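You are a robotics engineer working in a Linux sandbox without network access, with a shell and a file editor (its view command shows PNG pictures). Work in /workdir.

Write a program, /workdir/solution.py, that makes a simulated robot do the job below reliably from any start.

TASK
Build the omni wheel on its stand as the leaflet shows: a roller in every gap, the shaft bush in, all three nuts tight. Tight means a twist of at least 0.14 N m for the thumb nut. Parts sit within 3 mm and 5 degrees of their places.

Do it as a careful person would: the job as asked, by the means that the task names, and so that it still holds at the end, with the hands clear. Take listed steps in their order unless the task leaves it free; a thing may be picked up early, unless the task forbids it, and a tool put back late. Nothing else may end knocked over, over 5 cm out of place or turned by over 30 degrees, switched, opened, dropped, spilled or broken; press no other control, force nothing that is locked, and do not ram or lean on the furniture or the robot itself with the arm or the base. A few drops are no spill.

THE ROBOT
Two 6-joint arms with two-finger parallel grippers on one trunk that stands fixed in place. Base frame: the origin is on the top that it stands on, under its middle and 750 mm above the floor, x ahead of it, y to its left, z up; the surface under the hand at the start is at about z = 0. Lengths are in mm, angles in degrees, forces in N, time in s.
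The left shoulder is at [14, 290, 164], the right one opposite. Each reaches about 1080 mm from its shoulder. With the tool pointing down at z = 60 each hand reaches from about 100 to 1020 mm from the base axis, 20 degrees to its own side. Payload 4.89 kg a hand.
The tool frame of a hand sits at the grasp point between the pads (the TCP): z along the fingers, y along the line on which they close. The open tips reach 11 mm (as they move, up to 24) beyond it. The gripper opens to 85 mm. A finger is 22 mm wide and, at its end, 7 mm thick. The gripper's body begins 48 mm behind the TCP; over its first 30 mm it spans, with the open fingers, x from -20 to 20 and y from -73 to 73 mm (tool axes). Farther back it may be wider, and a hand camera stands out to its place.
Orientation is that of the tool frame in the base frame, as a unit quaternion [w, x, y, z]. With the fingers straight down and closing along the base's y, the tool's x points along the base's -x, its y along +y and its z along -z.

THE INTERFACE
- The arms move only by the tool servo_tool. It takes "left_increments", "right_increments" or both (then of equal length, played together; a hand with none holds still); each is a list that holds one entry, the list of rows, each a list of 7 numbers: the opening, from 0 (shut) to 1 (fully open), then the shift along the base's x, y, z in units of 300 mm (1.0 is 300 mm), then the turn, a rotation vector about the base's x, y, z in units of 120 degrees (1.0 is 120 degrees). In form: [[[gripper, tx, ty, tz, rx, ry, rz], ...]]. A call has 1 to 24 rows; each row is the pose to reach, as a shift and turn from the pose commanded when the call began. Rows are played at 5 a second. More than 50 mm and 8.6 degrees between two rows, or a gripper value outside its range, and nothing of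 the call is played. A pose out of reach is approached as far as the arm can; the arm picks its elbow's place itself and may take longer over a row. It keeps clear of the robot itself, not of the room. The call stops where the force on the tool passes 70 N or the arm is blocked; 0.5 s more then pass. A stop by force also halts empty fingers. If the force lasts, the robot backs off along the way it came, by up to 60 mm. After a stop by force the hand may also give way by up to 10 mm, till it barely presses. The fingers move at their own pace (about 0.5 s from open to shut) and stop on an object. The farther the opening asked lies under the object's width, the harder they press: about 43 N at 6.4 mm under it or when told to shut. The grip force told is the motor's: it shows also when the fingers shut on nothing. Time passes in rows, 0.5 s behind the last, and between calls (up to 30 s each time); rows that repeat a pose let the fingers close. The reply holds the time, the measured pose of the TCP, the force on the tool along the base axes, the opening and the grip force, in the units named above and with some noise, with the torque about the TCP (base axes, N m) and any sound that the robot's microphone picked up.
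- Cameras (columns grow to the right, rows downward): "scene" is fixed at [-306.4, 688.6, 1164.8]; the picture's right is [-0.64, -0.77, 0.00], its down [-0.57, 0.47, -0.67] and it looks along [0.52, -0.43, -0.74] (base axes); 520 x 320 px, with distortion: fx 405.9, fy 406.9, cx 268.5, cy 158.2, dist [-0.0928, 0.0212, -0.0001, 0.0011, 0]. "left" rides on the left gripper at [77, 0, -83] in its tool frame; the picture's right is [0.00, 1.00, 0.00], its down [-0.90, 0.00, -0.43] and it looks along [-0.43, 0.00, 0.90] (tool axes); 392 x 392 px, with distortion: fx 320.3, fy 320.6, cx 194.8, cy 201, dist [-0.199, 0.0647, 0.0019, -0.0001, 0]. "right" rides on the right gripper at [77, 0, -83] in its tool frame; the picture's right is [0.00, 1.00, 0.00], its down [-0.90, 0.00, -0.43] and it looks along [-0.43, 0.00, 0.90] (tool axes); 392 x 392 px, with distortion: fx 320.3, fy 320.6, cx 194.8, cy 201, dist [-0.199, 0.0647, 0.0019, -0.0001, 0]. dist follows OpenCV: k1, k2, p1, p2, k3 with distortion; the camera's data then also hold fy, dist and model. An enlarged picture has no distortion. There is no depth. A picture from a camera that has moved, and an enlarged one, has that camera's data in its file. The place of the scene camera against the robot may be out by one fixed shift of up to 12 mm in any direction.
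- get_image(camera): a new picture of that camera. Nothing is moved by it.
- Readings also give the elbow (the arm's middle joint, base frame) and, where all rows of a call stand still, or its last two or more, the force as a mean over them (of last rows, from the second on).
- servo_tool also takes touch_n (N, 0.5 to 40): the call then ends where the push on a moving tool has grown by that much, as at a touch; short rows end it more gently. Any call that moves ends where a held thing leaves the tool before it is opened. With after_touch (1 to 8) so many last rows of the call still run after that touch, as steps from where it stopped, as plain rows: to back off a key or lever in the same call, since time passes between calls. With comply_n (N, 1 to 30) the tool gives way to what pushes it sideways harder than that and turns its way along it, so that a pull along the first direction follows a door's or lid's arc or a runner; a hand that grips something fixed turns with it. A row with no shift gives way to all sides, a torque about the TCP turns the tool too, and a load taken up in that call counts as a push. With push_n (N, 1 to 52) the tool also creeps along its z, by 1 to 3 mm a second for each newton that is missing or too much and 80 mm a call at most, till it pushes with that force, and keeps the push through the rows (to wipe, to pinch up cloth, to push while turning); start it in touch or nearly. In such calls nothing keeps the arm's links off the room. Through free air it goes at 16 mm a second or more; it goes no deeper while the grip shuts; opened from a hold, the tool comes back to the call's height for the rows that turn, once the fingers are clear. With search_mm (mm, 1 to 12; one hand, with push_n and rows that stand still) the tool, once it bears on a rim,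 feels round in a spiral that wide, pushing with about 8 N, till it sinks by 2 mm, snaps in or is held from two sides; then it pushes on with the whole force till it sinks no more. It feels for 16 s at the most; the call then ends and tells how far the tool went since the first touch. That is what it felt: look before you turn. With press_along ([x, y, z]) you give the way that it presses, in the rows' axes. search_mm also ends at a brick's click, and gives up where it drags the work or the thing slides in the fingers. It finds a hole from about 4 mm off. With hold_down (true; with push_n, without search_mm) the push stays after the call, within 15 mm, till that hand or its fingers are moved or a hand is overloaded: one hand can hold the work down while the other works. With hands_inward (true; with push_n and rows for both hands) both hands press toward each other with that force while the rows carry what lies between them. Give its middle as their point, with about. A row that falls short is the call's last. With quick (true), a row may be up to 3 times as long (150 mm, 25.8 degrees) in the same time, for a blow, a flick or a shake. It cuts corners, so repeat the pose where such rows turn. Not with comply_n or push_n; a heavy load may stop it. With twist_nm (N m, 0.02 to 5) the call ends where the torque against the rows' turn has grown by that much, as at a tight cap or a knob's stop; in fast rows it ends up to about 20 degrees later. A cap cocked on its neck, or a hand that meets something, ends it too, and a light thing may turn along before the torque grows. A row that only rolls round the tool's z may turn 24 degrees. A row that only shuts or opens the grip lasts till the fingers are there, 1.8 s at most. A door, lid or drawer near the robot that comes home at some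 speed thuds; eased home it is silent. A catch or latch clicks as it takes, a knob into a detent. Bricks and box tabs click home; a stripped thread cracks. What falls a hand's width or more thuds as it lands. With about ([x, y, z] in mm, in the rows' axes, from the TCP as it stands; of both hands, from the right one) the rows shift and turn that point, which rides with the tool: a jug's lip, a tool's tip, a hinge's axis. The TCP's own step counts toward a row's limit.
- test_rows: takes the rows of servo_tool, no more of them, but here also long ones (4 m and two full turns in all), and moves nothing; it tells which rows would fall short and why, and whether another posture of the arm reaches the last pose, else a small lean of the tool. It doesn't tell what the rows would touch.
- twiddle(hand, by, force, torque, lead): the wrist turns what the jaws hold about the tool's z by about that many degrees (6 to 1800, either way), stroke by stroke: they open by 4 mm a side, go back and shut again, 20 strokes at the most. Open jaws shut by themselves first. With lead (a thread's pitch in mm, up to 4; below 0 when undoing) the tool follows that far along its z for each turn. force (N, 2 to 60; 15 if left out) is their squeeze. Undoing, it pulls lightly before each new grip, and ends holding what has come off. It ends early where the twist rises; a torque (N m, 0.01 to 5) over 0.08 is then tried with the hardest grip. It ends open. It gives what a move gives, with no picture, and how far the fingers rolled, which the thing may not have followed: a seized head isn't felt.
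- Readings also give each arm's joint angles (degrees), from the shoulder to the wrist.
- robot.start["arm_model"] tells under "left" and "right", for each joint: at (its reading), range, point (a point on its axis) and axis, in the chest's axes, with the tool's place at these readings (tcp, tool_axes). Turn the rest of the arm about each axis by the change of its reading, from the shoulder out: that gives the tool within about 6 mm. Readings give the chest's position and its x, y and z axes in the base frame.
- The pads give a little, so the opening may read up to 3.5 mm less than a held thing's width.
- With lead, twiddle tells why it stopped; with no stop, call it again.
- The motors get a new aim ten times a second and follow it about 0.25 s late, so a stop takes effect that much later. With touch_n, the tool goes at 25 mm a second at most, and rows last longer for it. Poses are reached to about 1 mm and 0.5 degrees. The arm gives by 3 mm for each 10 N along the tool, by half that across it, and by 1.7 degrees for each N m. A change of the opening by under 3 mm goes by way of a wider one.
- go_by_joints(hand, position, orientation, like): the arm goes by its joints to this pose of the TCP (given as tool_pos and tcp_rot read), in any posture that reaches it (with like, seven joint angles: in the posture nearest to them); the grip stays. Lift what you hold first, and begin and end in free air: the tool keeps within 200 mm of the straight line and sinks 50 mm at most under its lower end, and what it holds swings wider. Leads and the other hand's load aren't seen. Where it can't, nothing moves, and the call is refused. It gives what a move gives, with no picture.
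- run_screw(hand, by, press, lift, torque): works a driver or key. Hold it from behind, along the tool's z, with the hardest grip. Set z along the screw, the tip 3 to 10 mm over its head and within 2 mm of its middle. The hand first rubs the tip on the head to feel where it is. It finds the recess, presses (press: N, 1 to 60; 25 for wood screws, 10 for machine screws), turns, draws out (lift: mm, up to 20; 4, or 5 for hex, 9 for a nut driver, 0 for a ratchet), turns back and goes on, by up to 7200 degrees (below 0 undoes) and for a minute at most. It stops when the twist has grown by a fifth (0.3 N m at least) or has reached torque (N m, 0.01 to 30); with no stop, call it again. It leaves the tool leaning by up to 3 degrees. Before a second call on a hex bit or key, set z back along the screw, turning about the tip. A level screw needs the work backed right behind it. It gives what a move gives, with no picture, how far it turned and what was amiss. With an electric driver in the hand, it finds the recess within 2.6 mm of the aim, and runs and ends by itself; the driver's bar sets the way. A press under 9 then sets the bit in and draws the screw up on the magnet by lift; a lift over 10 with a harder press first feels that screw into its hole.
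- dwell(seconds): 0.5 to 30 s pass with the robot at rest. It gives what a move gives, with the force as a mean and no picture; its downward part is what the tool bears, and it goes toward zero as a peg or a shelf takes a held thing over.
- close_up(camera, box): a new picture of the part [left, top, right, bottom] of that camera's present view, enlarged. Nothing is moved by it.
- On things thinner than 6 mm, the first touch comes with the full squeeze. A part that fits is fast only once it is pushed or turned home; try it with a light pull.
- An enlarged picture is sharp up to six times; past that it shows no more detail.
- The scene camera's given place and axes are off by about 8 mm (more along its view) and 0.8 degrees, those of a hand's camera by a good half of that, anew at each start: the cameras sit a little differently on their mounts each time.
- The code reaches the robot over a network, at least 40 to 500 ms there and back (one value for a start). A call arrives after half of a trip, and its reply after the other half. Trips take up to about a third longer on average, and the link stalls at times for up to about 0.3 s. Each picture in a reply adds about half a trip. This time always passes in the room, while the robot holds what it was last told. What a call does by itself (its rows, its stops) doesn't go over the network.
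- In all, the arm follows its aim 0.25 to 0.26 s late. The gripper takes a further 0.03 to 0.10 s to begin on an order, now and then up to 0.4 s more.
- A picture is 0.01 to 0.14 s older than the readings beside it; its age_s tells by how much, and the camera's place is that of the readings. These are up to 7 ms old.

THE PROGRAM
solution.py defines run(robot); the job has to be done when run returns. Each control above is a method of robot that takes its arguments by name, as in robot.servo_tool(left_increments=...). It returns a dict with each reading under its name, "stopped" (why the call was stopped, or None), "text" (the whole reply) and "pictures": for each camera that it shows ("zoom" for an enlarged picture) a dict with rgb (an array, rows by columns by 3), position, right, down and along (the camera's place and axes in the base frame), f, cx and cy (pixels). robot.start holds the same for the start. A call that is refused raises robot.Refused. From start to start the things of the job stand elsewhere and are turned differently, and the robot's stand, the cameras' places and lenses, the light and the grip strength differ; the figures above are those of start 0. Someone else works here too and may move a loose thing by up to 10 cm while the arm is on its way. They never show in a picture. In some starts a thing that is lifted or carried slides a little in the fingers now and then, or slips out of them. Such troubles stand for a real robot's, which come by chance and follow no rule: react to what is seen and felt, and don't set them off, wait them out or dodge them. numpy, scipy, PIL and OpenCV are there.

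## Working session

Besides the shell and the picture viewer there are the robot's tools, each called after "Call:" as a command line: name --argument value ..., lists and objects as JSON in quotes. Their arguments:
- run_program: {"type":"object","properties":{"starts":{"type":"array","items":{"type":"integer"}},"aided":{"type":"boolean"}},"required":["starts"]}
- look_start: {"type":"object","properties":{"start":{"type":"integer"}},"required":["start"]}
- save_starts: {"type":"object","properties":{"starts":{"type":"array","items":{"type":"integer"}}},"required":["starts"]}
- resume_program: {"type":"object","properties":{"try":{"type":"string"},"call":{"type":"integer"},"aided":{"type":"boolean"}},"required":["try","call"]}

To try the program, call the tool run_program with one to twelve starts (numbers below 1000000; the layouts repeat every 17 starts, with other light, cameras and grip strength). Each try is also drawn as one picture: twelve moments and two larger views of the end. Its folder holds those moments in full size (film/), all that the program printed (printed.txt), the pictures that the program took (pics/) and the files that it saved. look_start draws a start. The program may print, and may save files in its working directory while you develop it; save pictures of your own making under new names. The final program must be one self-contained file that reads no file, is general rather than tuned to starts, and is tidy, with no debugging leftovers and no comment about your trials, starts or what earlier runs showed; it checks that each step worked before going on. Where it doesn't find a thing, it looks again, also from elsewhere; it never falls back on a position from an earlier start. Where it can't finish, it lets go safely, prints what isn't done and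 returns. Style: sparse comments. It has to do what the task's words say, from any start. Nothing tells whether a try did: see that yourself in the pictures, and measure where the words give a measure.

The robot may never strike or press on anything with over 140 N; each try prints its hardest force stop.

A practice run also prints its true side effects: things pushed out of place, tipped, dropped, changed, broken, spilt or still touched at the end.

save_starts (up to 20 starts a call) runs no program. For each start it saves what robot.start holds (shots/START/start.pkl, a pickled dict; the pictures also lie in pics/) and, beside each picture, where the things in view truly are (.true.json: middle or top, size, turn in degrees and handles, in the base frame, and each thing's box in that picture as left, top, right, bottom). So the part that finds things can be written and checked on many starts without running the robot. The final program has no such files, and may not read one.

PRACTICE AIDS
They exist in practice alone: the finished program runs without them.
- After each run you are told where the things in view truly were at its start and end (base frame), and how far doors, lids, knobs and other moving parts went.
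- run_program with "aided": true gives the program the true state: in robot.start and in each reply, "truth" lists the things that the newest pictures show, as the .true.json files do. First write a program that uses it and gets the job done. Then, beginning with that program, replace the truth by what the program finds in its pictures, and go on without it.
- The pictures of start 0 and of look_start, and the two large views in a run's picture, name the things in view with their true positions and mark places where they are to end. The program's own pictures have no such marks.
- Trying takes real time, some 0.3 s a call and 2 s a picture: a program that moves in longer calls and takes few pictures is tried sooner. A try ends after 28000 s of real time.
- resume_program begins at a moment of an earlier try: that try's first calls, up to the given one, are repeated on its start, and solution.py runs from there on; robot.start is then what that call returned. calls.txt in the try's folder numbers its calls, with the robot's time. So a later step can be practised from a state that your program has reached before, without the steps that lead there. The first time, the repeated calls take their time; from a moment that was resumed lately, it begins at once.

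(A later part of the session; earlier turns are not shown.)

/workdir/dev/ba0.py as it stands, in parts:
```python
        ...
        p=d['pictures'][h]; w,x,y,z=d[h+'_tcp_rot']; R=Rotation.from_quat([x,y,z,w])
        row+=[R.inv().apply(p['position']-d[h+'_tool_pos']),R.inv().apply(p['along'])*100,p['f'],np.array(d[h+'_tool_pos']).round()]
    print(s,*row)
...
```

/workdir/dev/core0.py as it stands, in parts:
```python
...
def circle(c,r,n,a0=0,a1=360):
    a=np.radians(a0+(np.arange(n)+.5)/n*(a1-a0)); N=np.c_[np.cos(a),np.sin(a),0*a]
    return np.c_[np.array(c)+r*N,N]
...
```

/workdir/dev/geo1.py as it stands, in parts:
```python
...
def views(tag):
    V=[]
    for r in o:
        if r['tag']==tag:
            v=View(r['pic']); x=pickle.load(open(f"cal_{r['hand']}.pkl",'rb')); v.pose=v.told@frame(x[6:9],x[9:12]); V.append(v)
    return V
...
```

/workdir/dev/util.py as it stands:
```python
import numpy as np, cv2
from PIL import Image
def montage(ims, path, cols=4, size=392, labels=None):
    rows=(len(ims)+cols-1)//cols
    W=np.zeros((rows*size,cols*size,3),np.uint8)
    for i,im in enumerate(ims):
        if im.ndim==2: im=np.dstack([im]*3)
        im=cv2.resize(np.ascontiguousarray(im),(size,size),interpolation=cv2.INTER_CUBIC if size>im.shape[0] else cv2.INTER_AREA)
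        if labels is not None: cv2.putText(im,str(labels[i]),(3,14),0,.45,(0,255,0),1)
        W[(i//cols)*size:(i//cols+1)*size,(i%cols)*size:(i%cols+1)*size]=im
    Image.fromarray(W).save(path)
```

View /workdir/pics/a.png

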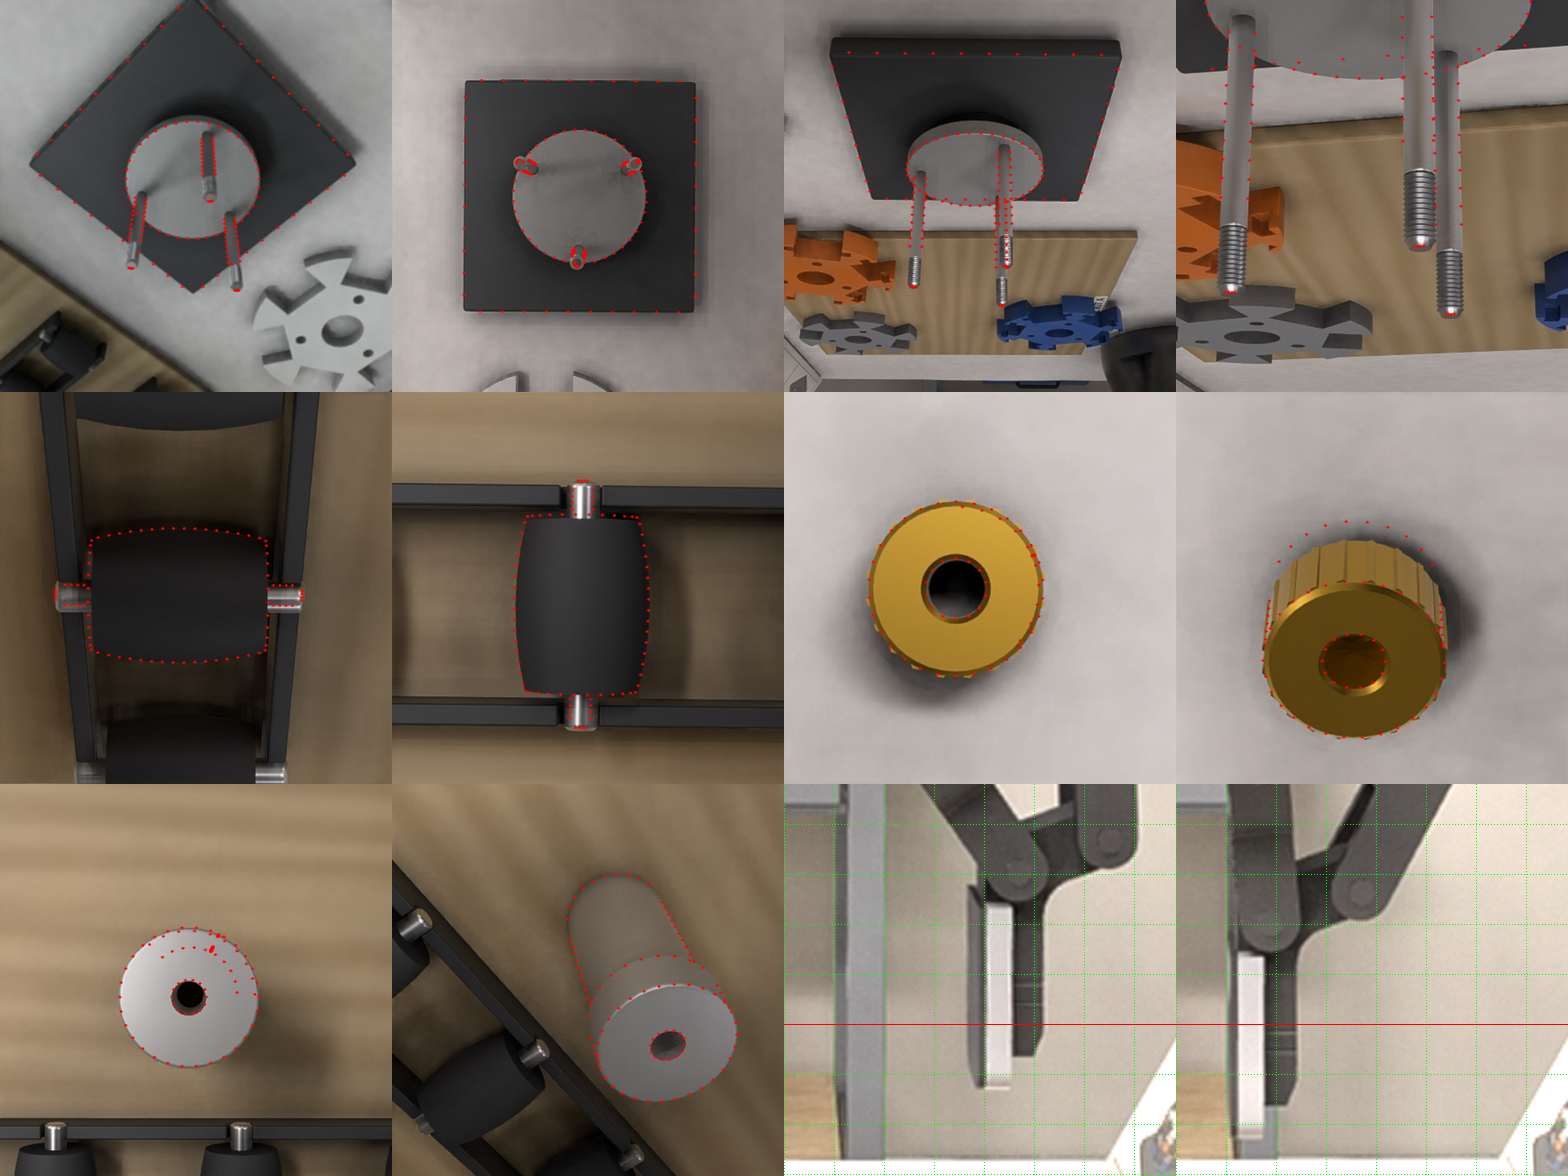

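```bash
cd /workdir/dev
mkdir -p src; cat > src/a_geometry.py <<'E'
"""Builds the omni wheel: blue carrier, rollers, grey cover, orange carrier, rollers, white cover, bush, nuts.

Lengths are in mm and angles in degrees; poses are 4 x 4 matrices in the base frame.
"""
import itertools

import cv2
import numpy as np
from numpy.linalg import inv, norm
from scipy import ndimage
from scipy.spatial.transform import Rotation

UP = np.array([0.0, 0.0, 1.0])


class Failed(Exception):
    """A step cannot be finished."""


class Again(Exception):
    """An attempt went wrong and can be repeated."""


# ---------------------------------------------------------------- geometry

def frame(place=(0, 0, 0), turn=(0, 0, 0)):
    pose = np.eye(4)
    pose[:3, :3] = cv2.Rodrigues(np.radians(np.array(turn, float)))[0]
    pose[:3, 3] = place
    return pose


def spin(angle):
    return frame(turn=(0, 0, angle))


def rise(height):
    return frame((0, 0, height))


def at(pose, points):
    return np.asarray(points, float) @ pose[:3, :3].T + pose[:3, 3]


def turn_of(pose):
    return Rotation.from_matrix(pose[:3, :3]).as_rotvec(degrees=True)


def unit(vectors):
    return vectors / np.maximum(norm(vectors, axis=-1, keepdims=True), 1e-9)


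def angle_between(a, b):
    return np.degrees(np.arctan2(norm(np.cross(a, b)), np.dot(a, b)))


def swing(a, b):
    """The shortest turn that takes direction a to direction b."""
    return unit(np.cross(a, b) + [1e-9, 0, 0]) * angle_between(a, b)


def nudged(pose, shift=(0, 0, 0), turn=(0, 0, 0)):
    """The pose shifted, and turned about its own origin, along the base axes."""
    result = frame(turn=turn) @ pose
    result[:3, 3] = pose[:3, 3] + shift
    return result


def distance(a, b):
    return norm(a[:3, 3] - b[:3, 3])


def tilt_of(pose):
    return angle_between(pose[:3, 2], UP)


def heading_of(vector):
    return np.degrees(np.arctan2(vector[1], vector[0]))


def wrapped(angle, period=360):
    return (angle + period / 2) % period - period / 2


def lattice(*axes):
    return np.stack(np.meshgrid(*axes, indexing='ij'), -1).astype(float)


def box_depth(points, low, high):
    depth = np.minimum(points - low, high - points)
    return np.minimum(np.minimum(depth[..., 0], depth[..., 1]), depth[..., 2])


def line(a, b, count):
    """Edge samples, each a point and a tangent."""
    along = np.subtract(b, a, dtype=float)
    points = a + np.outer((np.arange(count) + 0.5) / count, along)
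    return np.hstack([points, np.tile(unit(along), (count, 1))])


def ring(centre, radius, count, start=0, end=360):
    angle = np.radians(start + (np.arange(count) + 0.5) / count * (end - start))
    cos, sin = np.cos(angle), np.sin(angle)
    return np.hstack([centre + radius * np.stack([cos, sin, 0 * cos], 1), np.stack([-sin, cos, 0 * cos], 1)])


def carried(pose, edges):
    return np.hstack([at(pose, edges[:, :3]), edges[:, 3:] @ pose[:3, :3].T])


def repeated(edges, times):
    edges = np.vstack(edges)
    return np.vstack([carried(spin(360 * k / times), edges) for k in range(times)])


def flanks(meridian, eye, centre=(0, 0, 0)):
    """The two outlines of a surface that is swept by turning a meridian (in the x-z plane) about z."""
    sight = eye - centre
    half = np.degrees(np.arccos(min(1, meridian[:, 0].mean() / max(norm(sight[:2]), 1e-6))))
    return np.vstack([carried(frame(centre, (0, 0, heading_of(sight) + side * half)), meridian) for side in (1, -1)])


E
cat > src/b_shapes.py <<'E'
# ---------------------------------------------------------------- the parts' shapes and colours

STUD_CIRCLE = 28.0
STUD_TOP = 96.0
FLANGE_TOP = 34.0
ROLLER_CIRCLE = 50.0
ROLLER_SINK = 3.0
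STUDS = [at(spin(120 * k), (STUD_CIRCLE, 0, 0)) for k in range(3)]


def ramp(value, low, high):
    return np.clip((value - low) / (high - low), 0, 1)


def blue(r, g, b):
    return ramp(b / r, 1.3, 1.7)


def orange(r, g, b):
    return ramp(r / g, 1.35, 1.55) * ramp(g / b, 1.1, 1.4)


def brass(r, g, b):
    return ramp(g / b, 1.6, 2.0) * ramp(r / g, 1.65, 1.45)


def neutral(r, g, b):
    return ramp(np.abs(np.log(r / b)), 0.4, 0.22)


def pale(r, g, b):
    return neutral(r, g, b) * ramp(g, 0.25, 0.35)


def dark(r, g, b):
    return neutral(r, g, b) * ramp(g, 0.62, 0.45)


def steel(r, g, b):
    return ramp(np.abs(np.log(r / b)), 0.55, 0.3) * ramp(g, 0.15, 0.3)


def lying(step, span=360, tilt=90):
    return [spin(yaw) @ frame(turn=(0, tilt, 0)) for yaw in np.arange(0, span, step)]


def all_ways(step, span=180):
    turns = []
    for tilt in np.arange(0, span + 1, step):
        count = max(1, round(360 * np.sin(np.radians(tilt)) / step))
        turns += lying(360 / count, tilt=tilt)
    return turns


class Shape:
    """A rigid part.

    edges: samples of its sharp edges; spots: points that show its colour; radius: its reach from its origin;
    grain: the mm a pixel at which it is searched for; rests: its resting attitudes, each with the origin's height;
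    attitudes: all attitudes in which it may be met.
    """

    def outline(self, eye):
        return self.edges


class Plate(Shape):
    """Origin in the middle of the top face, x toward a stud hole."""
    radius, grain, width = 62, 1.6, 73.0

    def __init__(self, name, colour, thickness, first_gap, notched):
        self.name, self.colour, self.thickness, self.first_gap = name, colour, thickness, first_gap
        rim = []
        for z, count in ((0, 6), (-thickness, 3)):
            rim += [line((36.5, -15, z), (36.5, 15, z), count), ring((0, 0, z), 60, count, 16.5, 43.5)]
            end = 46 if notched and z == 0 else 57
            rim += [line((37.5, y, z), (end, y, z), count // 2 + 1) for y in (16.1, -16.1)]
        if notched:
            for side in (1, -1):
                rim.append(line((47.5, side * 22.7, 0), (52.5, side * 22.7, 0), 1))
                rim += [line((x, side * 17, 0), (x, side * 22, 0), 1) for x in (46.6, 53.6)]
        self.edges = np.vstack([carried(spin(first_gap), repeated(rim, 6)), ring((0, 0, 0), 14.05, 24),
                                repeated([ring(STUDS[0], 3.6, 10)], 3)])
        self.spots = ring((0, 0, 0), 20, 8)[:, :3]
        self.attitudes = [spin(yaw) for yaw in range(0, 120, 4)]
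        self.rests = [(self.attitudes, thickness)]

    def depth(self, points):
        x, y, z = np.moveaxis(points, -1, 0)
        radius = np.hypot(x, y)
        angle = np.radians(wrapped(np.degrees(np.arctan2(y, x)) - self.first_gap, 60))
        beside_gap = np.maximum(36.5 - radius * np.cos(angle), radius * np.abs(np.sin(angle)) - 16.1)
        return np.minimum.reduce([60 - radius, radius - 14.05, beside_gap, -z, z + self.thickness])


class Round(Shape):
    """A turned part with its origin in the middle of its axis z. Sections are (z0, r0, z1, r1), rings (z, r)."""

    def __init__(self, name, colour, grain, width, sections, rings, spots, rests, attitudes):
        self.name, self.colour, self.grain, self.width = name, colour, grain, width
        self.spots, self.rests, self.attitudes = np.array(spots, float), rests, attitudes
        self.profile = np.array(sections, float).reshape(-1, 2)
        self.half = self.profile[-1, 0]
        self.radius = norm(self.profile, axis=1).max()
        pitch = 2.4 * grain
        self.edges = np.vstack([ring((0, 0, z), r, max(10, round(2 * np.pi * r / pitch))) for z, r in rings])
        self.meridian = np.vstack([line((r0, 0, z0), (r1, 0, z1), max(1, round((z1 - z0) / pitch)))
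                                   for z0, r0, z1, r1 in sections])

    def outline(self, eye):
        return np.vstack([self.edges, flanks(self.meridian, eye)])

    def depth(self, points):
        x, y, z = np.moveaxis(points, -1, 0)
        return np.minimum(np.interp(z, *self.profile.T) - np.hypot(x, y), self.half - np.abs(z))


class Stand(Shape):
    """Origin in the middle of the flange's top, x toward a stud."""
    name, radius, grain = 'stand', 100, 2.2
    colour = staticmethod(dark)

    def __init__(self):
        self.base = 12 - FLANGE_TOP
        self.edges = np.vstack([repeated([line((65, -62, self.base), (65, 62, self.base), 14)], 4),
                                ring((0, 0, 0), 35, 48)])
        self.stud = line((2.9, 0, 3), (2.9, 0, 46), 9)
        self.spots = ring((0, 0, self.base), 75, 4)[:, :3]
        self.attitudes = [spin(yaw) for yaw in range(0, 90, 3)]
        self.rests = [(self.attitudes, FLANGE_TOP)]

    def outline(self, eye):
        return np.vstack([self.edges] + [flanks(self.stud, eye, centre) for centre in STUDS])

    def depth(self, points):
        x, y, z = np.moveaxis(points, -1, 0)
        base = box_depth(points, np.array([-65, -65, -FLANGE_TOP]), np.array([65, 65, self.base]))
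        flange = np.minimum(35 - np.hypot(x, y), 3 - np.abs(z + 3))
        from_stud = np.minimum.reduce([np.hypot(x - sx, y - sy) for sx, sy, _ in STUDS])
        return np.maximum.reduce([base, flange, np.minimum(2.9 - from_stud, STUD_TOP - FLANGE_TOP - z)])


STAND = Stand()
BLUE = Plate('blue carrier', blue, 16, 30, True)
GREY = Plate('grey cover', pale, 10, 30, False)
ORANGE = Plate('orange carrier', orange, 16, 0, True)
WHITE = Plate('white cover', pale, 10, 0, False)
UPRIGHT, INVERTED = frame(), frame(turn=(180, 0, 0))
ROLLER = Round('roller', dark, 1.0, 30.0,
               sections=[(-22, 2.5, -15, 2.5), (-15, 10, -9, 11.3), (-9, 11.3, -3, 11.95), (-3, 11.95, 3, 11.95),
                         (3, 11.95, 9, 11.3), (9, 11.3, 15, 10), (15, 2.5, 22, 2.5)],
               rings=[(-22, 2.3), (-15, 10), (15, 10), (22, 2.3)],
               spots=lattice([-5, 5], [-5, 5], [-9, 9]).reshape(-1, 3),
               rests=[(lying(10, 180), 14)], attitudes=all_ways(15, 90))
BUSH = Round('bush', steel, 1.1, 32.0,
             sections=[(-31, 13.65, 19, 13.65), (19, 16, 31, 16)],
             rings=[(-30, 13.65), (19, 16), (30.8, 15.9), (31, 4), (-31, 4)],
             spots=ring((0, 0, 25), 9, 6)[:, :3],
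             rests=[([UPRIGHT, INVERTED], 31), (lying(10, tilt=87), 15)], attitudes=all_ways(15))
NUT = Round('nut', brass, 0.7, 20.0,
            sections=[(-8, 6, -4, 6), (-4, 10, 8, 10)],
            rings=[(-8, 6), (-3.7, 10), (7.7, 9.9), (8, 3.5), (-8, 3.5)],
            spots=ring((0, 0, 2), 6.5, 6)[:, :3],
            rests=[([UPRIGHT] + lying(30), 9)], attitudes=all_ways(18))


E
cat > src/c_vision.py <<'E'
# ---------------------------------------------------------------- seeing

CAMERA = frame((77, 0, -83), (0, -25.5, 0)) @ spin(90)
SIGHT_STEPS = np.array([0.7, 1.5, 2.5, 4, 6, 9, 12, 16, 20, 25, 31, 38, 46, 55])


def tip_reach(width):
    """How far the finger tips stand beyond the TCP at this opening."""
    return np.sqrt(57.15 ** 2 - (width / 2 - 4.9) ** 2) - 33.1


def finger_boxes(width):
    """Boxes in the tool frame round the pad, its back and the links of the finger on the +y side."""
    tip, y = tip_reach(width), width / 2
    return np.array([[(-11, y, tip - 38), (11, y + 7.5, tip)],
                     [(-9, y + 7, tip - 38), (9, y + 14, tip - 6)],
                     [(-19.5, y + 1, tip - 55), (19.5, y + 33, tip - 37)]])


class View:
    """One picture of a hand camera."""

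    def __init__(self, picture, camera, width):
        self.camera, self.width = camera, width
        self.image = cv2.GaussianBlur(np.asarray(picture['rgb'], np.float32), (0, 0), 0.8)
        self.told = frame(picture['position'])
        axes = np.array([picture['right'], picture['down'], picture['along']]).T
        self.told[:3, :3] = Rotation.from_matrix(axes).as_matrix()
        self.tool = self.told @ inv(CAMERA)
        self.focal = np.array([picture['f'], picture.get('fy', picture['f'])])
        self.centre = np.array([picture['cx'], picture['cy']])
        self.distortion = picture.get('dist', np.zeros(5))

    @property
    def pose(self):
        return self.told @ self.camera.error

    @property
    def eye(self):
        return self.pose[:3, 3]

    def project(self, points):
        return self.pixels(at(inv(self.pose), points))

    def pixels(self, local):
        x, y = np.moveaxis(local[..., :2] / np.maximum(local[..., 2:], 1), -1, 0)
        k1, k2, p1, p2, k3 = self.distortion
        r2 = np.minimum(x * x + y * y, 1.5)
        scale = 1 + r2 * (k1 + r2 * (k2 + r2 * k3))
        bent = np.stack([x * scale + 2 * p1 * x * y + p2 * (r2 + 2 * x * x),
                         y * scale + 2 * p2 * x * y + p1 * (r2 + 2 * y * y)], -1)
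        return bent * self.focal + self.centre

    def sample(self, points, image=None):
        """The picture's values at a two-dimensional array of points."""
        return cv2.remap(self.image if image is None else image, self.project(points).astype(np.float32), None,
                         cv2.INTER_LINEAR, borderMode=cv2.BORDER_REPLICATE)

    def tint(self, values):
        """Red, green and blue as shares of the table's."""
        return np.moveaxis((values + 4) / (self.camera.white + 4), -1, 0)

    def shows(self, points):
        """Which points lie in the picture and not behind the fingers."""
        pixels = self.project(points)
        shown = ((pixels > 3) & (pixels < np.array(self.image.shape[1::-1]) - 4)).all(-1)
        to_tool = inv(self.tool)
        eye = at(to_tool, self.eye)
        rays = at(to_tool, points) - eye + 1e-9
        for box in finger_boxes(self.width) + np.array([(-0.8, -0.3, 0), (0.8, 1, 0.8)]):
            for side in (1, -1):
                a, b = [(corner * (1, side, 1) - eye) / rays for corner in box]
                enter, leave = np.minimum(a, b).max(-1), np.maximum(a, b).min(-1)
                shown &= (enter > leave) | (enter > 1) | (leave < 0)
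        return shown


def seen_edges(shape, pose, eye, others=()):
    """Points on the edges that show from the eye, the directions across them, and their weights."""
    local_eye = at(inv(pose), eye)
    edges = shape.outline(local_eye)
    points = edges[:, :3]
    sight = unit(local_eye - points)
    across = np.cross(edges[:, 3:], sight)
    way = points[:, None] + SIGHT_STEPS[:, None] * sight[:, None]
    open_to_eye = shape.depth(way).max(1) < 0.2
    for other, other_pose in others:
        open_to_eye &= other.depth(at(inv(other_pose) @ pose, way[:, 1:])).max(1) < -0.2
    crease = shape.depth(points - 1.5 * sight) > 0.1
    weight = norm(across, axis=1) * np.where(crease, 0.5, 1) * open_to_eye
    keep = weight > 0.12
    return at(pose, points[keep]), unit(across[keep]) @ pose[:3, :3].T, weight[keep]


def match_edges(view, shape, pose, reach, others=()):
    """For each edge point: the offset of the nearest edge in the picture, and how distinct that is."""
    eye = view.eye
    points, across, weight = seen_edges(shape, pose, eye, others)
    shown = view.shows(points)
    points, across, weight = points[shown], across[shown], weight[shown]
    if not len(points):
        return points, across, weight, weight, weight
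    pixel = norm(pose[:3, 3] - eye) / view.focal[0]
    step = max(reach / 10, 0.35 * pixel)
    offsets = np.arange(-11, 12) * step
    half = max(step, 1.2 * pixel)
    along = np.cross(across, unit(points - eye)) * 1.5 * pixel
    change = 0
    for slide, side in itertools.product((-1, 0, 1), (-1, 1)):
        probes = (points + slide * along)[:, None] + (offsets + side * half)[:, None] * across[:, None]
        change = change + side * np.sqrt(view.sample(probes) + 8)
    size = norm(change, axis=2)
    distinct = size ** 2 / (size ** 2 + 1.5 ** 2)
    peak = (size[:, 1:-1] >= size[:, 2:]) & (size[:, 1:-1] > size[:, :-2])
    merit = peak * (distinct * size ** 0.25)[:, 1:-1] * np.exp(-(offsets[1:-1] / reach) ** 2)
    row, best = np.arange(len(points)), merit.argmax(1) + 1
    before, top, after = size[row, best - 1], size[row, best], size[row, best + 1]
    fine = np.clip(0.5 * (after - before) / np.maximum(2 * top - before - after, 1e-6), -1, 1)
    return points, across, weight, offsets[best] + fine * step, distinct[row, best] * peak[row, best - 1]


def edge_equations(view, shape, pose, reach, others=()):
    """Weighted linear equations for a small move of the part (six columns) and of the camera (six more)."""
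    points, across, weight, offset, distinct = match_edges(view, shape, pose, reach, others)
    gain = np.sqrt(weight * distinct / (1 + (offset / (0.4 * reach)) ** 2)) / max(0.5, 0.5 * reach)
    axes = view.pose[:3, :3]
    columns = np.hstack([across, np.radians(np.cross(points - pose[:3, 3], across)),
                         -across @ axes, -np.radians(np.cross(points - view.eye, across)) @ axes])
    return columns * gain[:, None], offset * gain


def agreement(view, shape, pose, others=()):
    """From 0 to 1: how well the picture bears out this pose of the part."""
    _, _, weight, offset, distinct = match_edges(view, shape, pose, 0.8, others)
    if weight.sum() < 8:
        return 0.0
    slack = max(0.45, 0.8 * norm(pose[:3, 3] - view.eye) / view.focal[0])
    edges = (weight * distinct * np.exp(-0.5 * (offset / slack) ** 2)).sum() / weight.sum()
    spots = at(pose, shape.spots)
    spots = spots[view.shows(spots)]
    colour = shape.colour(*view.tint(view.sample(spots[None]))).mean() if len(spots) else 1
    return edges * min(1, 0.2 + 1.2 * colour)


def fit(views, shape, guess, reach=3.0, slack=(10, 10, 10, 20, 20, 20), others=()):
    """The pose near the guess that suits the pictures best, and its lowest agreement.

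    slack tells how far the guess may be off, in shift and turn along the base axes.
    """
    pose, stiffness = guess, np.diag(1 / np.array(slack, float))
    for reach in np.geomspace(reach, 0.6, 7).repeat([2, 1, 1, 1, 1, 1, 2]):
        parts = [edge_equations(view, shape, pose, reach, others) for view in views]
        gone = np.r_[pose[:3, 3] - guess[:3, 3], turn_of(pose @ inv(guess))]
        step = np.linalg.lstsq(np.vstack([a[:, :6] for a, _ in parts] + [stiffness]),
                               np.concatenate([b for _, b in parts] + [-stiffness @ gone]), rcond=None)[0]
        pose = nudged(pose, step[:3], step[3:])
    return pose, min(agreement(view, shape, pose, others) for view in views)


def fit_with_camera(views, shape, pose):
    """Like fit, but also finds how the camera sits on its mount."""
    camera = views[0].camera
    stiffness = np.hstack([np.zeros((6, 6)), np.diag([1 / 4] * 3 + [1 / 0.6] * 3)])
    for reach in (6, 6, 5, 4, 3, 2, 1.5, 1, 0.8, 0.7, 0.7):
        parts = [edge_equations(view, shape, pose, reach) for view in views]
        gone = np.r_[np.zeros(6), camera.error[:3, 3], turn_of(camera.error)]
        step = np.linalg.lstsq(np.vstack([a for a, _ in parts] + [stiffness]),
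                               np.concatenate([b for _, b in parts] + [-stiffness @ gone]), rcond=None)[0]
        pose = nudged(pose, step[:3], step[3:6])
        camera.error = camera.error @ frame(step[6:9], step[9:])
    return pose, min(agreement(view, shape, pose) for view in views)


class Patch:
    """A part of a picture, redrawn square to the line of sight, in which outlines are looked for."""

    def __init__(self, view, shape, places):
        self.shape, self.eye, self.middle = shape, view.eye, places.mean(0)
        self.axes = frame(turn=swing(UP, self.eye - self.middle))[:3, :3]
        self.margin = int(1.15 * shape.radius / shape.grain) + 2
        cells = self.cells(places)
        spread = np.abs(cells).max()
        self.places = tuple((cells + spread).T)
        steps = np.arange(-spread - self.margin, spread + self.margin + 1) * shape.grain
        values = view.sample(self.middle + lattice(steps, steps) @ self.axes[:, :2].T)
        self.colour = shape.colour(*view.tint(values)).astype(np.float32)
        smooth = cv2.GaussianBlur(np.sqrt(values + 8), (0, 0), 0.7)
        du, dv = np.gradient(smooth, axis=(0, 1))
        uu, vv, uv = (du * du).sum(2), (dv * dv).sum(2), (du * dv).sum(2)
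        power = uu + vv
        self.field = np.dstack([uu - vv, 2 * uv]) / (0.5 * power + 0.5 * cv2.dilate(power, None) + 0.03)[..., None]

    def cells(self, points):
        local = (points - self.eye) @ self.axes
        return np.rint(local[:, :2] / -local[:, 2:] * norm(self.eye - self.middle) / self.shape.grain).astype(int)

    def scores(self, attitude):
        pose = frame(self.middle) @ attitude
        points, across, weight = seen_edges(self.shape, pose, self.eye)
        u, v = unit(across @ self.axes[:, :2]).T
        template = np.zeros((2 * self.margin + 1, 2 * self.margin + 1, 2), np.float32)
        cells = np.clip(self.cells(points) + self.margin, 0, 2 * self.margin)
        np.add.at(template, tuple(cells.T), np.stack([u * u - v * v, 2 * u * v], 1) * (weight / weight.sum())[:, None])
        edges = cv2.matchTemplate(self.field, template, cv2.TM_CCORR)[self.places]
        spots = self.cells(at(pose, self.shape.spots)) + self.margin
        colour = np.mean([self.colour[self.places[0] + a, self.places[1] + b] for a, b in spots], 0)
        return edges * np.minimum(1, 1.3 * colour)


def search(views, shape, middle, spread, heights, attitudes, count):
    """The likeliest poses of a part within spread of the middle, as (score, pose), best first."""
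    steps = np.arange(-spread, spread + 0.1, shape.grain)
    grid = lattice(middle[0] + steps, middle[1] + steps, heights)
    places = grid.reshape(-1, 3)
    coarse = grid[::4, ::4, len(heights) // 2]
    patches, shown = [], []
    for view in views:
        mask = view.shows(coarse)
        if mask.any():
            patches.append(Patch(view, shape, places))
            shown.append(mask.repeat(4, 0).repeat(4, 1)[:len(steps), :len(steps)].repeat(len(heights)))
    if not any(cv2.blur(patch.colour, (9, 9)).max() > 0.4 for patch in patches):
        return []
    share = np.array(shown) / np.maximum(np.sum(shown, 0), min(1.3, len(views)))
    found = []
    for attitude in attitudes:
        scores = sum(part * patch.scores(attitude) for part, patch in zip(share, patches)).reshape(grid.shape[:3])
        flat = scores.max(2).astype(np.float32)
        for i, j in np.argwhere((flat >= cv2.dilate(flat, np.ones((13, 13), np.uint8))) & (flat > 0.12)):
            found.append((flat[i, j], grid[i, j, scores[i, j].argmax()], attitude))
    found.sort(key=lambda entry: -entry[0])
    return [(score, frame(place) @ attitude) for score, place, attitude in found[:count]]


def distinct_finds(found, apart):
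    kept = []
    for score, pose in sorted(found, key=lambda entry: -entry[0]):
        if all(norm(pose[:2, 3] - other[:2, 3]) > apart for _, other in kept):
            kept.append((score, pose))
    return kept


def sweep(views, shape, area):
    """Where in the area (x0, x1, y0, y1) such parts seem to rest, as (score, pose), best first."""
    spread = 65 * shape.grain ** 0.5
    xs, ys = [np.linspace(low + spread, high - spread, int(np.ceil((high - low) / (2 * spread))))
              for low, high in (area[:2], area[2:])]
    found = []
    for middle in itertools.product(xs, ys):
        nearest = sorted(views, key=lambda view: norm(view.eye[:2] - middle))[:3]
        for attitudes, height in shape.rests:
            found += search(nearest, shape, middle, spread, height + np.array([0, 4, 8]), attitudes, 80)
    return distinct_finds(found, max(17, 0.9 * shape.radius))


E
cat > lib.py <<'E'
import glob,os
_d=os.path.dirname(os.path.abspath(__file__))
for _f in sorted(glob.glob(_d+'/src/*.py')): exec(compile(open(_f).read(),_f,'exec'))
import pickle,time
from util import *
np.set_printoptions(precision=2,suppress=True,linewidth=200)
class Cam:
    def __init__(s): s.error=np.eye(4); s.white=np.array([180.,180,180])
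def overlay(v,shape,pose,im=None,col=(0,255,0),others=()):
    im=np.clip(v.image,0,255).astype('u1').copy() if im is None else im
    P,_,w=seen_edges(shape,pose,v.eye,others); P=P[v.shows(P)]
    for u in v.project(P): cv2.circle(im,tuple((u*8).astype(int).tolist()),6,col,-1,cv2.LINE_AA,3)
    return im
def desc(T): return f"{T[:3,3].round(2)} tilt {tilt_of(T):.1f} ax {heading_of(T[:3,2]):.0f} yaw {heading_of(T[:3,0]):.1f}"
E
cat > t1.py <<'E'
from lib import *
o=pickle.load(open('geo.pkl','rb'))
for h in('left','right'):
    c=Cam(); V=[View(r['pic'],c,85) for r in o if r['hand']==h and r['tag']=='stand'][:4]
    T,s=fit_with_camera(V,STAND,frame((282,2,34),(0,0,2))); print(desc(T),s,c.error[:3,3],turn_of(c.error),pickle.load(open(f'cal_{h}.pkl','rb'))[6:12])
import sys
for s in range(17):
    o=pickle.load(open(f'sv/{s}.pkl','rb')); V={}
    for h in('left','right'):
        c=Cam(); V[h]=[View(r['pic'],c,85) for r in o if r['hand']==h]
        px=np.vstack([v.image.reshape(-1,3) for v in V[h]]); b=px.min(1); c.white=np.median(px[b>np.percentile(b,65)],0)
    out=f'{s}:'; t=time.time()
    for h,sh,n,area in[('left',STAND,1,(150,550,-250,200)),('left',BLUE,1,(120,580,-120,600)),('left',ORANGE,1,(120,580,-120,600)),('left',GREY,2,(120,580,-120,600)),('right',ROLLER,12,(100,640,-640,160)),('right',NUT,3,(100,640,-640,160)),('right',BUSH,1,(100,640,-640,160))]:
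        f=sweep(V[h],sh,area)+[(0,np.eye(4))]*13
        out+=f" {sh.name[:4]} {f[n-1][0]:.2f}/{f[n][0]:.2f}"
    print(out,desc(f[0][1]),f'{time.time()-t:.0f}s',flush=True)
E
python t1.py
```

```text
[280.39   0.53  33.4 ] tilt 0.2 ax -23 yaw 0.2 0.8144842767970478 [ 0.03 -0.3  -0.31] [-0.15  0.16 -0.24] [-0.32 -1.29 -0.98 -0.34  0.21 -0.12]
[280.57   0.01  34.23] tilt 0.1 ax -41 yaw 0.1 0.6918878726412236 [ 0.89 -1.37 -1.68] [ 0.06  0.25 -0.49] [ 1.97 -2.   -2.46 -0.02  0.08 -0.37]
0: stan 0.61/0.18 blue 0.34/0.00 oran 0.35/0.00 grey 0.38/0.13 roll 0.25/0.24 nut 0.39/0.23 bush 0.39/0.39 [334.65 -36.48  15.  ] tilt 87.0 ax -90 yaw -90.0 39s
1: stan 0.59/0.15 blue 0.40/0.00 oran 0.37/0.00 grey 0.33/0.13 roll 0.26/0.23 nut 0.44/0.22 bush 0.39/0.37 [ 436.2  -434.67   19.  ] tilt 87.0 ax -90 yaw -90.0 38s
2: stan 0.55/0.21 blue 0.57/0.00 oran 0.51/0.00 grey 0.45/0.14 roll 0.24/0.24 nut 0.42/0.27 bush 0.40/0.35 [ 577.35 -174.71   15.  ] tilt 87.0 ax -90 yaw -90.0 38s
3: stan 0.65/0.15 blue 0.44/0.00 oran 0.39/0.00 grey 0.26/0.13 roll 0.25/0.25 nut 0.54/0.24 bush 0.38/0.38 [ 576.25 -275.54   23.  ] tilt 87.0 ax -90 yaw -90.0 39s
4: stan 0.55/0.14 blue 0.48/0.00 oran 0.34/0.00 grey 0.32/0.13 roll 0.23/0.22 nut 0.60/0.16 bush 0.40/0.40 [ 435.1 -522.3   39. ] tilt 0.0 ax 0 yaw 0.0 38s
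5: stan 0.70/0.15 blue 0.42/0.00 oran 0.36/0.00 grey 0.36/0.13 roll 0.26/0.25 nut 0.50/0.15 bush 0.42/0.39 [ 575.15 -227.51   19.  ] tilt 87.0 ax -90 yaw -90.0 39s
6: stan 0.63/0.00 blue 0.41/0.00 oran 0.33/0.00 grey 0.38/0.12 roll 0.25/0.24 nut 0.57/0.17 bush 0.36/0.36 [ 414.2  -283.24   15.  ] tilt 87.0 ax -100 yaw -100.0 41s
7: stan 0.58/0.17 blue 0.41/0.00 oran 0.35/0.00 grey 0.35/0.13 roll 0.22/0.22 nut 0.40/0.19 bush 0.37/0.35 [453.8   -8.98  31.  ] tilt 180.0 ax -90 yaw 0.0 37s
8: stan 0.53/0.17 blue 0.32/0.00 oran 0.21/0.00 grey 0.40/0.00 roll 0.23/0.23 nut 0.57/0.00 bush 0.39/0.37 [ 347.85 -376.37   15.  ] tilt 87.0 ax 180 yaw 180.0 35s
9: stan 0.63/0.15 blue 0.32/0.00 oran 0.54/0.00 grey 0.29/0.12 roll 0.24/0.24 nut 0.46/0.00 bush 0.39/0.39 [ 370.2  -187.91   15.  ] tilt 87.0 ax 0 yaw 0.0 31s
10: stan 0.63/0.13 blue 0.25/0.00 oran 0.28/0.00 grey 0.36/0.15 roll 0.22/0.22 nut 0.53/0.16 bush 0.41/0.39 [ 413.1 -527.8   39. ] tilt 0.0 ax 0 yaw 0.0 28s
11: stan 0.63/0.14 blue 0.60/0.00 oran 0.42/0.00 grey 0.27/0.12 roll 0.27/0.25 nut 0.42/0.22 bush 0.39/0.39 [ 577.35 -238.14   15.  ] tilt 87.0 ax -90 yaw -90.0 28s
12: stan 0.56/0.15 blue 0.47/0.00 oran 0.42/0.00 grey 0.36/0.16 roll 0.27/0.26 nut 0.61/0.00 bush 0.38/0.37 [ 578.45 -222.01   19.  ] tilt 87.0 ax -90 yaw -90.0 28s
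13: stan 0.64/0.15 blue 0.29/0.00 oran 0.30/0.00 grey 0.37/0.13 roll 0.23/0.23 nut 0.46/0.00 bush 0.40/0.37 [363.25 -48.58  15.  ] tilt 87.0 ax 0 yaw 0.0 29s
14: stan 0.58/0.12 blue 0.46/0.00 oran 0.35/0.00 grey 0.35/0.13 roll 0.24/0.24 nut 0.44/0.20 bush 0.37/0.36 [278.55 -74.98  19.  ] tilt 87.0 ax -90 yaw -90.0 30s
15: stan 0.57/0.14 blue 0.47/0.00 oran 0.32/0.00 grey 0.35/0.13 roll 0.26/0.21 nut 0.63/0.18 bush 0.43/0.38 [ 547.65 -390.67   15.  ] tilt 87.0 ax 0 yaw 0.0 30s
Still running in the background as job /tmp/bash_jobs.1000/c10d78256b3e (pid 1368).
```

```bash
cd /workdir/dev; cat > src/d_arm.py <<'E'
# ---------------------------------------------------------------- the arms

DOWN = frame(turn=(0, 180, 0))
OPEN = 85.0


def tool_pose(place, yaw):
    """Fingers straight down, the camera looking toward the heading yaw."""
    return frame(place) @ spin(yaw) @ DOWN


def view_pose(target, reach, yaw, pitch):
    """The tool pose at which the camera looks at the target, pitch degrees off straight down."""
    camera = spin(yaw) @ frame(turn=(0, 25.5 - pitch, 0)) @ DOWN @ CAMERA
    camera[:3, 3] = target - reach * camera[:3, 2]
    return camera @ inv(CAMERA)


class Arm:
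    """One arm with its gripper and its camera."""

    def __init__(self, robot, side):
        self.robot, self.side = robot, side
        self.sign = 1 if side == 'left' else -1
        self.base = np.array(robot.start['arm_model'][side]['point'][0]) + robot.start['chest position']
        self.error, self.white, self.bias = np.eye(4), np.full(3, 180.0), np.zeros(3)
        self.opening = OPEN
        self.read(robot.start)

    def read(self, reply):
        w, x, y, z = reply[self.side + '_tcp_rot']
        self.pose = frame(reply[self.side + '_tool_pos'] + self.bias)
        self.pose[:3, :3] = Rotation.from_quat([x, y, z, w]).as_matrix()
        self.width = reply[self.side + '_width']
        self.force = np.array(reply[self.side + '_ft_force'])
        self.torque = np.array(reply[self.side + '_wrist_torque'])
        self.reply = reply
        return reply['stopped']

    def posture(self, pose):
        """The arm's heading, the two wrist centres and the last joint's angle at this tool pose."""
        wrist = at(pose, (0, 0, -242))
        out = wrist - self.base
        heading = heading_of(out) + self.sign * np.degrees(np.arcsin(min(1, 134 / norm(out[:2]))))
        link = unit(np.cross(pose[:3, 2], spin(heading)[:3, 1]))
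        return heading, wrist, wrist - 100 * link, heading_of(-link @ pose[:3, :3])

    def reaches(self, pose):
        heading, wrist, elbow_side, roll = self.posture(pose)
        ahead, _, above = (elbow_side - self.base) @ spin(heading)[:3, :3]
        return (norm((wrist - self.base)[:2]) > 150 and 125 < np.hypot(ahead, above) < 790
                and ahead > -15 and abs(roll) < 166)

    def angles(self, pose):
        """The tool's lean, as a turn, and its yaw, counted so that the last joint stays in range."""
        lean = swing(-UP, pose[:3, 2])
        heading = self.posture(pose)[0]
        yaw = heading_of(-(frame(turn=-lean) @ pose)[:3, 0])
        return np.array([lean[0], lean[1], heading + wrapped(yaw - heading)])

    def between(self, start, end, shares):
        a, b = self.angles(start), self.angles(end)
        poses = []
        for share in shares:
            x, y, yaw = a + share * (b - a)
            poses.append(frame(start[:3, 3] + share * (end - start)[:3, 3], (x, y, 0)) @ spin(yaw) @ DOWN)
        return poses

    def way(self, start, end, pace):
        """Rows from start to end, at most pace mm apart, that speed up and slow down."""
        turn = np.abs(self.angles(end) - self.angles(start))
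        rows = max(distance(start, end) / pace, (turn[2] + norm(turn[:2])) / 8)
        count = 1
        while True:
            speed = np.minimum(1, 0.4 * np.minimum(np.arange(count) + 1, np.arange(count, 0, -1)))
            if speed.sum() >= rows:
                return self.between(start, end, speed.cumsum() / speed.sum())
            count += 1

    def rows(self, poses, origin):
        return [[self.opening / OPEN, *((pose - origin)[:3, 3] / 300).tolist(),
                 *(turn_of(pose @ inv(origin)) / 120).tolist()] for pose in poses]

    def play(self, poses, **options):
        """Goes through the poses; returns why it stopped short, or None."""
        origin = self.pose
        for first in range(0, len(poses), 24):
            chunk = poses[first:first + 24]
            rows = {self.side + '_increments': [self.rows(chunk, origin)]}
            stopped = self.read(self.robot.servo_tool(**rows, **options))
            if stopped:
                return stopped
            origin = chunk[-1]
        return None

    def move(self, *targets, pace=44, **options):
        poses = [pose for start, end in zip((self.pose,) + targets, targets) for pose in self.way(start, end, pace)]
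        return self.play(poses + poses[-1:], **options)

    def settle(self, target):
        """A short move in free air, repeated until the pose is met closely."""
        for _ in range(4):
            if distance(self.pose, target) < 0.2 and norm(turn_of(target @ inv(self.pose))) < 0.25:
                break
            self.move(target, pace=20)

    def lift(self, height):
        return self.move(rise(height) @ self.pose, pace=16)

    def grip(self, opening):
        self.opening = float(np.clip(opening, 0, OPEN))
        self.play([self.pose] * 3)

    def photograph(self, target=None, radius=None):
        """The whole picture, or an enlarged one of a ball round the target."""
        if target is None:
            picture = self.robot.get_image(camera=self.side)['pictures'][self.side]
        else:
            lens = View(self.robot.start['pictures'][self.side], self, self.width)
            local = at(inv(self.pose @ CAMERA @ self.error), target)
            size = np.array(lens.image.shape[1::-1])
            half = np.clip(lens.focal[0] * radius / local[2], size.min() / 12, size.min() / 2)
            middle = np.clip(lens.pixels(local), half, size - half)
            box = np.rint(np.r_[middle - half, middle + half]).astype(int).tolist()
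            picture = self.robot.close_up(camera=self.side, box=box)['pictures']['zoom']
        return View(picture, self, self.width)


E
cat > devhooks.py <<'E'
# ---- dev hooks
import pickle, time as _time
np.set_printoptions(precision=2, suppress=True, linewidth=200)
_LOG = open('log.txt', 'w'); _N = [0]; _PICS = []
def log(*a): print(f'[{_N[0]}]', *a, file=_LOG, flush=True)
def desc(T): return f"{T[:3,3].round(2)} tilt {tilt_of(T):.1f} ax {heading_of(T[:3,2]):.0f} yaw {heading_of(T[:3,0]):.1f}"
class _Spy:
    def __init__(s, r): s.__dict__['r'] = r
    def __getattr__(s, k):
        f = getattr(s.r, k)
        if k in ('start', 'Refused'): return f
        def g(**kw):
            rep = f(**kw); _N[0] += 1
            extra = [l for l in rep['text'].split('\n') if not l.startswith(('left_', 'right_', 'time', 'chest', 'left joints', 'right joints', 'taken')) and 'times; it has' not in l]
            if extra or rep['stopped']: log('   <', k, {a: b for a, b in kw.items() if 'incr' not in a}, ' | '.join(extra), '| STOP' if rep['stopped'] else '')
            return rep
        return g
_photo = Arm.photograph; _vinit = View.__init__
def _vi(s, picture, camera, width): _vinit(s, picture, camera, width); s.raw = picture
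View.__init__ = _vi
def _ph(s, target=None, radius=None):
    v = _photo(s, target, radius); v.n = _N[0]
    with open('views.pkl', 'ab') as f:
        pic = dict(v.raw); pic['rgb'] = cv2.imencode('.png', np.asarray(pic['rgb']))[1]
        pickle.dump(dict(n=_N[0], hand=s.side, pic=pic, width=s.width, error=s.error, white=s.white, target=target, pose=s.pose), f)
    return v
Arm.photograph = _ph
E
cat >> lib.py <<'E'
def load(run):
    out={}
    with open(f'{_d}/../runs/{run}/views.pkl','rb') as f:
        while True:
            try: r=pickle.load(f)
            except EOFError: break
            r['pic']['rgb']=cv2.imdecode(r['pic']['rgb'],1); c=Cam(); c.error=r['error']; c.white=r['white']
            v=View(r['pic'],c,r['width']); v.r=r; v.n=r['n']; v.rgb=r['pic']['rgb']; out[r['n']]=v
    return out
E
cat > x1.py <<'E'
def st(a,tag): log(tag, a.pose[:3,3], 'w',a.width,'F',a.force,'T',a.torque)
def hop(a,T,z=170):
    up=a.pose.copy(); up[2,3]=max(z,up[2,3]); ov=T.copy(); ov[2,3]=max(z,T[2,3]); return a.move(up,ov,T)
def run(robot):
    robot=_Spy(robot); L,R=Arm(robot,'left'),Arm(robot,'right')
    L.error=frame([-0.32,-1.29,-0.98],[-0.34,0.21,-0.12]); R.error=frame([1.97,-2.,-2.46],[-0.02,0.08,-0.37])
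    L.bias=np.array([.47,.2,-.6]); R.bias=np.array([.4,-.1,.3])
    L.lift(80); R.move(tool_pose((400,-300,320),0)); L.move(tool_pose((330,300,320),0))
    for p,yaw in(((228,440,30),0),((228,440,30),-90),((228,440,30),120),((228,440,30),-120),((210,334,30),0),((210,334,30),-100),((210,334,130),-100),((210,334,30),100)):
        T=tool_pose(p,yaw); log(p,yaw,L.reaches(T),L.posture(T))
        robot.test_rows(left_increments=[L.rows(L.between(L.pose,rise(150)@T,[.25,.5,.75,1])+[rise(70)@T,T],L.pose)])
    S=frame((280.4,.3,34))
    def plate(sh,guess,yaw0):
        hop(L,view_pose(guess[:3,3],280,0,0)); v=L.photograph(guess[:3,3],75); P,s=fit([v],sh,guess,5); log(sh.name,desc(P),s)
        ys=[wrapped(heading_of(P[:3,0])+sh.first_gap+90+60*k) for k in range(6)]; yaw=min(ys,key=lambda y:abs(y-yaw0))
        depth=11 if sh.thickness>12 else 6
        G=tool_pose((P[0,3],P[1,3],P[2,3]-depth+tip_reach(72)),yaw); L.grip(83)
        hop(L,rise(30)@G); L.settle(rise(30)@G); L.move(G,pace=10,touch_n=5); st(L,'at'); L.grip(64); st(L,'gripped'); L.lift(100); st(L,'lifted')
        H=inv(G)@P
        k=min(range(3),key=lambda k:abs(wrapped(heading_of(-(S@spin(120*k)@inv(H))[:3,0])+40)))
        return H,k
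    def put(sh,H,k,top,gap):
        goal=S@spin(120*k); goal[2,3]=top; hover=goal.copy(); hover[2,3]=STUD_TOP+sh.thickness+4
        hop(L,hover@inv(H),140); v=L.photograph(hover[:3,3],80); P,s=fit([v],sh,v.tool@H,3); H2=inv(v.tool)@P; log('inhand',desc(inv(H)@H2),s,v.tool[:3,3]-L.pose[:3,3]); H=H2
        L.settle(hover@inv(H)); log('err',desc(inv(hover)@L.pose@H))
        L.move(rise(gap-2)@goal@inv(H),pace=5,touch_n=5); st(L,'down'); log('plate at',desc(L.pose@H))
        L.lift(1); L.grip(79); L.lift(90)
        hop(L,view_pose(goal[:3,3],260,-40,20)); v=L.photograph(goal[:3,3],72); P,s=fit([v],sh,goal,4); log('placed',desc(P),s)
        L.move(tool_pose((330,300,250),0))
    H,k=plate(BLUE,frame((199,302,24),(0,0,140)),-100); put(BLUE,H,k,50,0)
    def rollers(sh,top,x):
        goal=rise(top-34)@S
        V=[]
        for y in(0,80):
            hop(R,view_pose(goal[:3,3],240,y,30)); V.append(R.photograph(goal[:3,3],70))
        C,s=fit(V,sh,goal,3); log('carrier',desc(C),s); C=frame(C[:3,3],(0,0,heading_of(C[:3,0])))
        for i in range(6):
            P=frame((x+.4,-149.7-52*i,22.3),(0,90,0)); G=tool_pose((P[0,3],P[1,3],22.3+4+tip_reach(30)),90); R.opening=42
            hop(R,rise(30)@G,140); R.settle(rise(30)@G); v=R.photograph(P[:3,3],36); P2,s=fit([v],ROLLER,P,2,(5,5,.1,5,5,5)); log('roller',desc(P2),s)
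            R.move(G,pace=10,touch_n=5); R.grip(21); st(R,'gripped'); R.lift(30); H=inv(G)@P
            ang=heading_of(C[:3,0])+sh.first_gap+60*i; p=C[:3,3]+at(spin(ang),(50,0,-3)); yaw=40+wrapped(ang-40,180)
            T=tool_pose(p+(0,0,4+tip_reach(30)),yaw)
            hop(R,rise(18)@T,145); R.settle(rise(18)@T); v=R.photograph(p+(0,0,18),36); P2,s=fit([v],ROLLER,v.tool@H,2); log('inhand',(inv(v.tool)@P2)[:3,3]-H[:3,3],s)
            R.move(rise(-3)@T,pace=3,touch_n=3); st(R,'down'); log('axis below top',C[2,3]-(R.pose@H)[2,3])
            R.grip(38); R.lift(70)
        hop(R,view_pose(goal[:3,3],240,40,20)); R.photograph(goal[:3,3],70)
        R.move(tool_pose((350,-300,250),40))
    rollers(BLUE,50,400)
    H,k=plate(GREY,frame((400,349,18),(0,0,11)),0); put(GREY,H,k,60,4)
    H,k=plate(ORANGE,frame((402,169,24),(0,0,256)),0); put(ORANGE,H,k,76,0)
    rollers(ORANGE,76,315)
    H,k=plate(WHITE,frame((439,-19,10),(0,0,0)),-20); put(WHITE,H,k,86,4)
    V=[]; goal=rise(52)@S
    for y in(0,80):
        hop(R,view_pose(goal[:3,3],240,y,30)); V.append(R.photograph(goal[:3,3],70))
    C,s=fit(V,WHITE,goal,3); log('top',desc(C),s)
    G=tool_pose((257.3,-319.7,70.2-10+tip_reach(31)),40); R.opening=50
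    hop(R,rise(30)@G); R.settle(rise(30)@G); R.photograph((257,-320,50),45); R.move(G,pace=10,touch_n=5); R.grip(23); st(R,'bush'); R.lift(40)
    T=tool_pose((C[0,3],C[1,3],C[2,3]+2+tip_reach(31)),60)
    hop(R,rise(54)@T,200); R.settle(rise(54)@T); R.photograph(C[:3,3]+(0,0,35),45)
    R.move(rise(-2)@T,pace=4,touch_n=10); st(R,'bush down'); log(R.pose[2,3]-T[2,3]); R.grip(40); R.lift(60)
    G=tool_pose((150.3,-99,16-9+tip_reach(20)),130); R.opening=36
    hop(R,rise(30)@G); R.settle(rise(30)@G); v=R.photograph((150,-99,8),22); P,s=fit([v],NUT,frame((150,-99,8.2)),2,(5,5,.01,.1,.1,.1)); log('nut',desc(P),s); G[:2,3]=P[:2,3]
    R.settle(rise(30)@G); R.move(G,pace=10,touch_n=5); R.grip(11); st(R,'nut'); R.lift(40)
    T=tool_pose((308.4,.2,STUD_TOP+3+7+tip_reach(20)),90); hop(R,T); R.settle(T); R.photograph((308,0,107),22)
    R.move(tool_pose(T[:3,3]+(0,0,60),90))
    hop(L,view_pose(np.array([308,0,167.]),260,-90,85),250); L.photograph((308,0,167),25)
    R.move(tool_pose(T[:3,3]+(0,0,60),0)); L.move(view_pose(np.array([308,0,270.]),400,-90,88)); L.photograph((308,0,270),130)
    L.move(view_pose(np.array([300,0,100.]),300,-90,70)); R.move(T); L.photograph((300,0,100),50)
E
cat src/*.py devhooks.py x1.py > ../solution.py
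```

```text
(no output)
```

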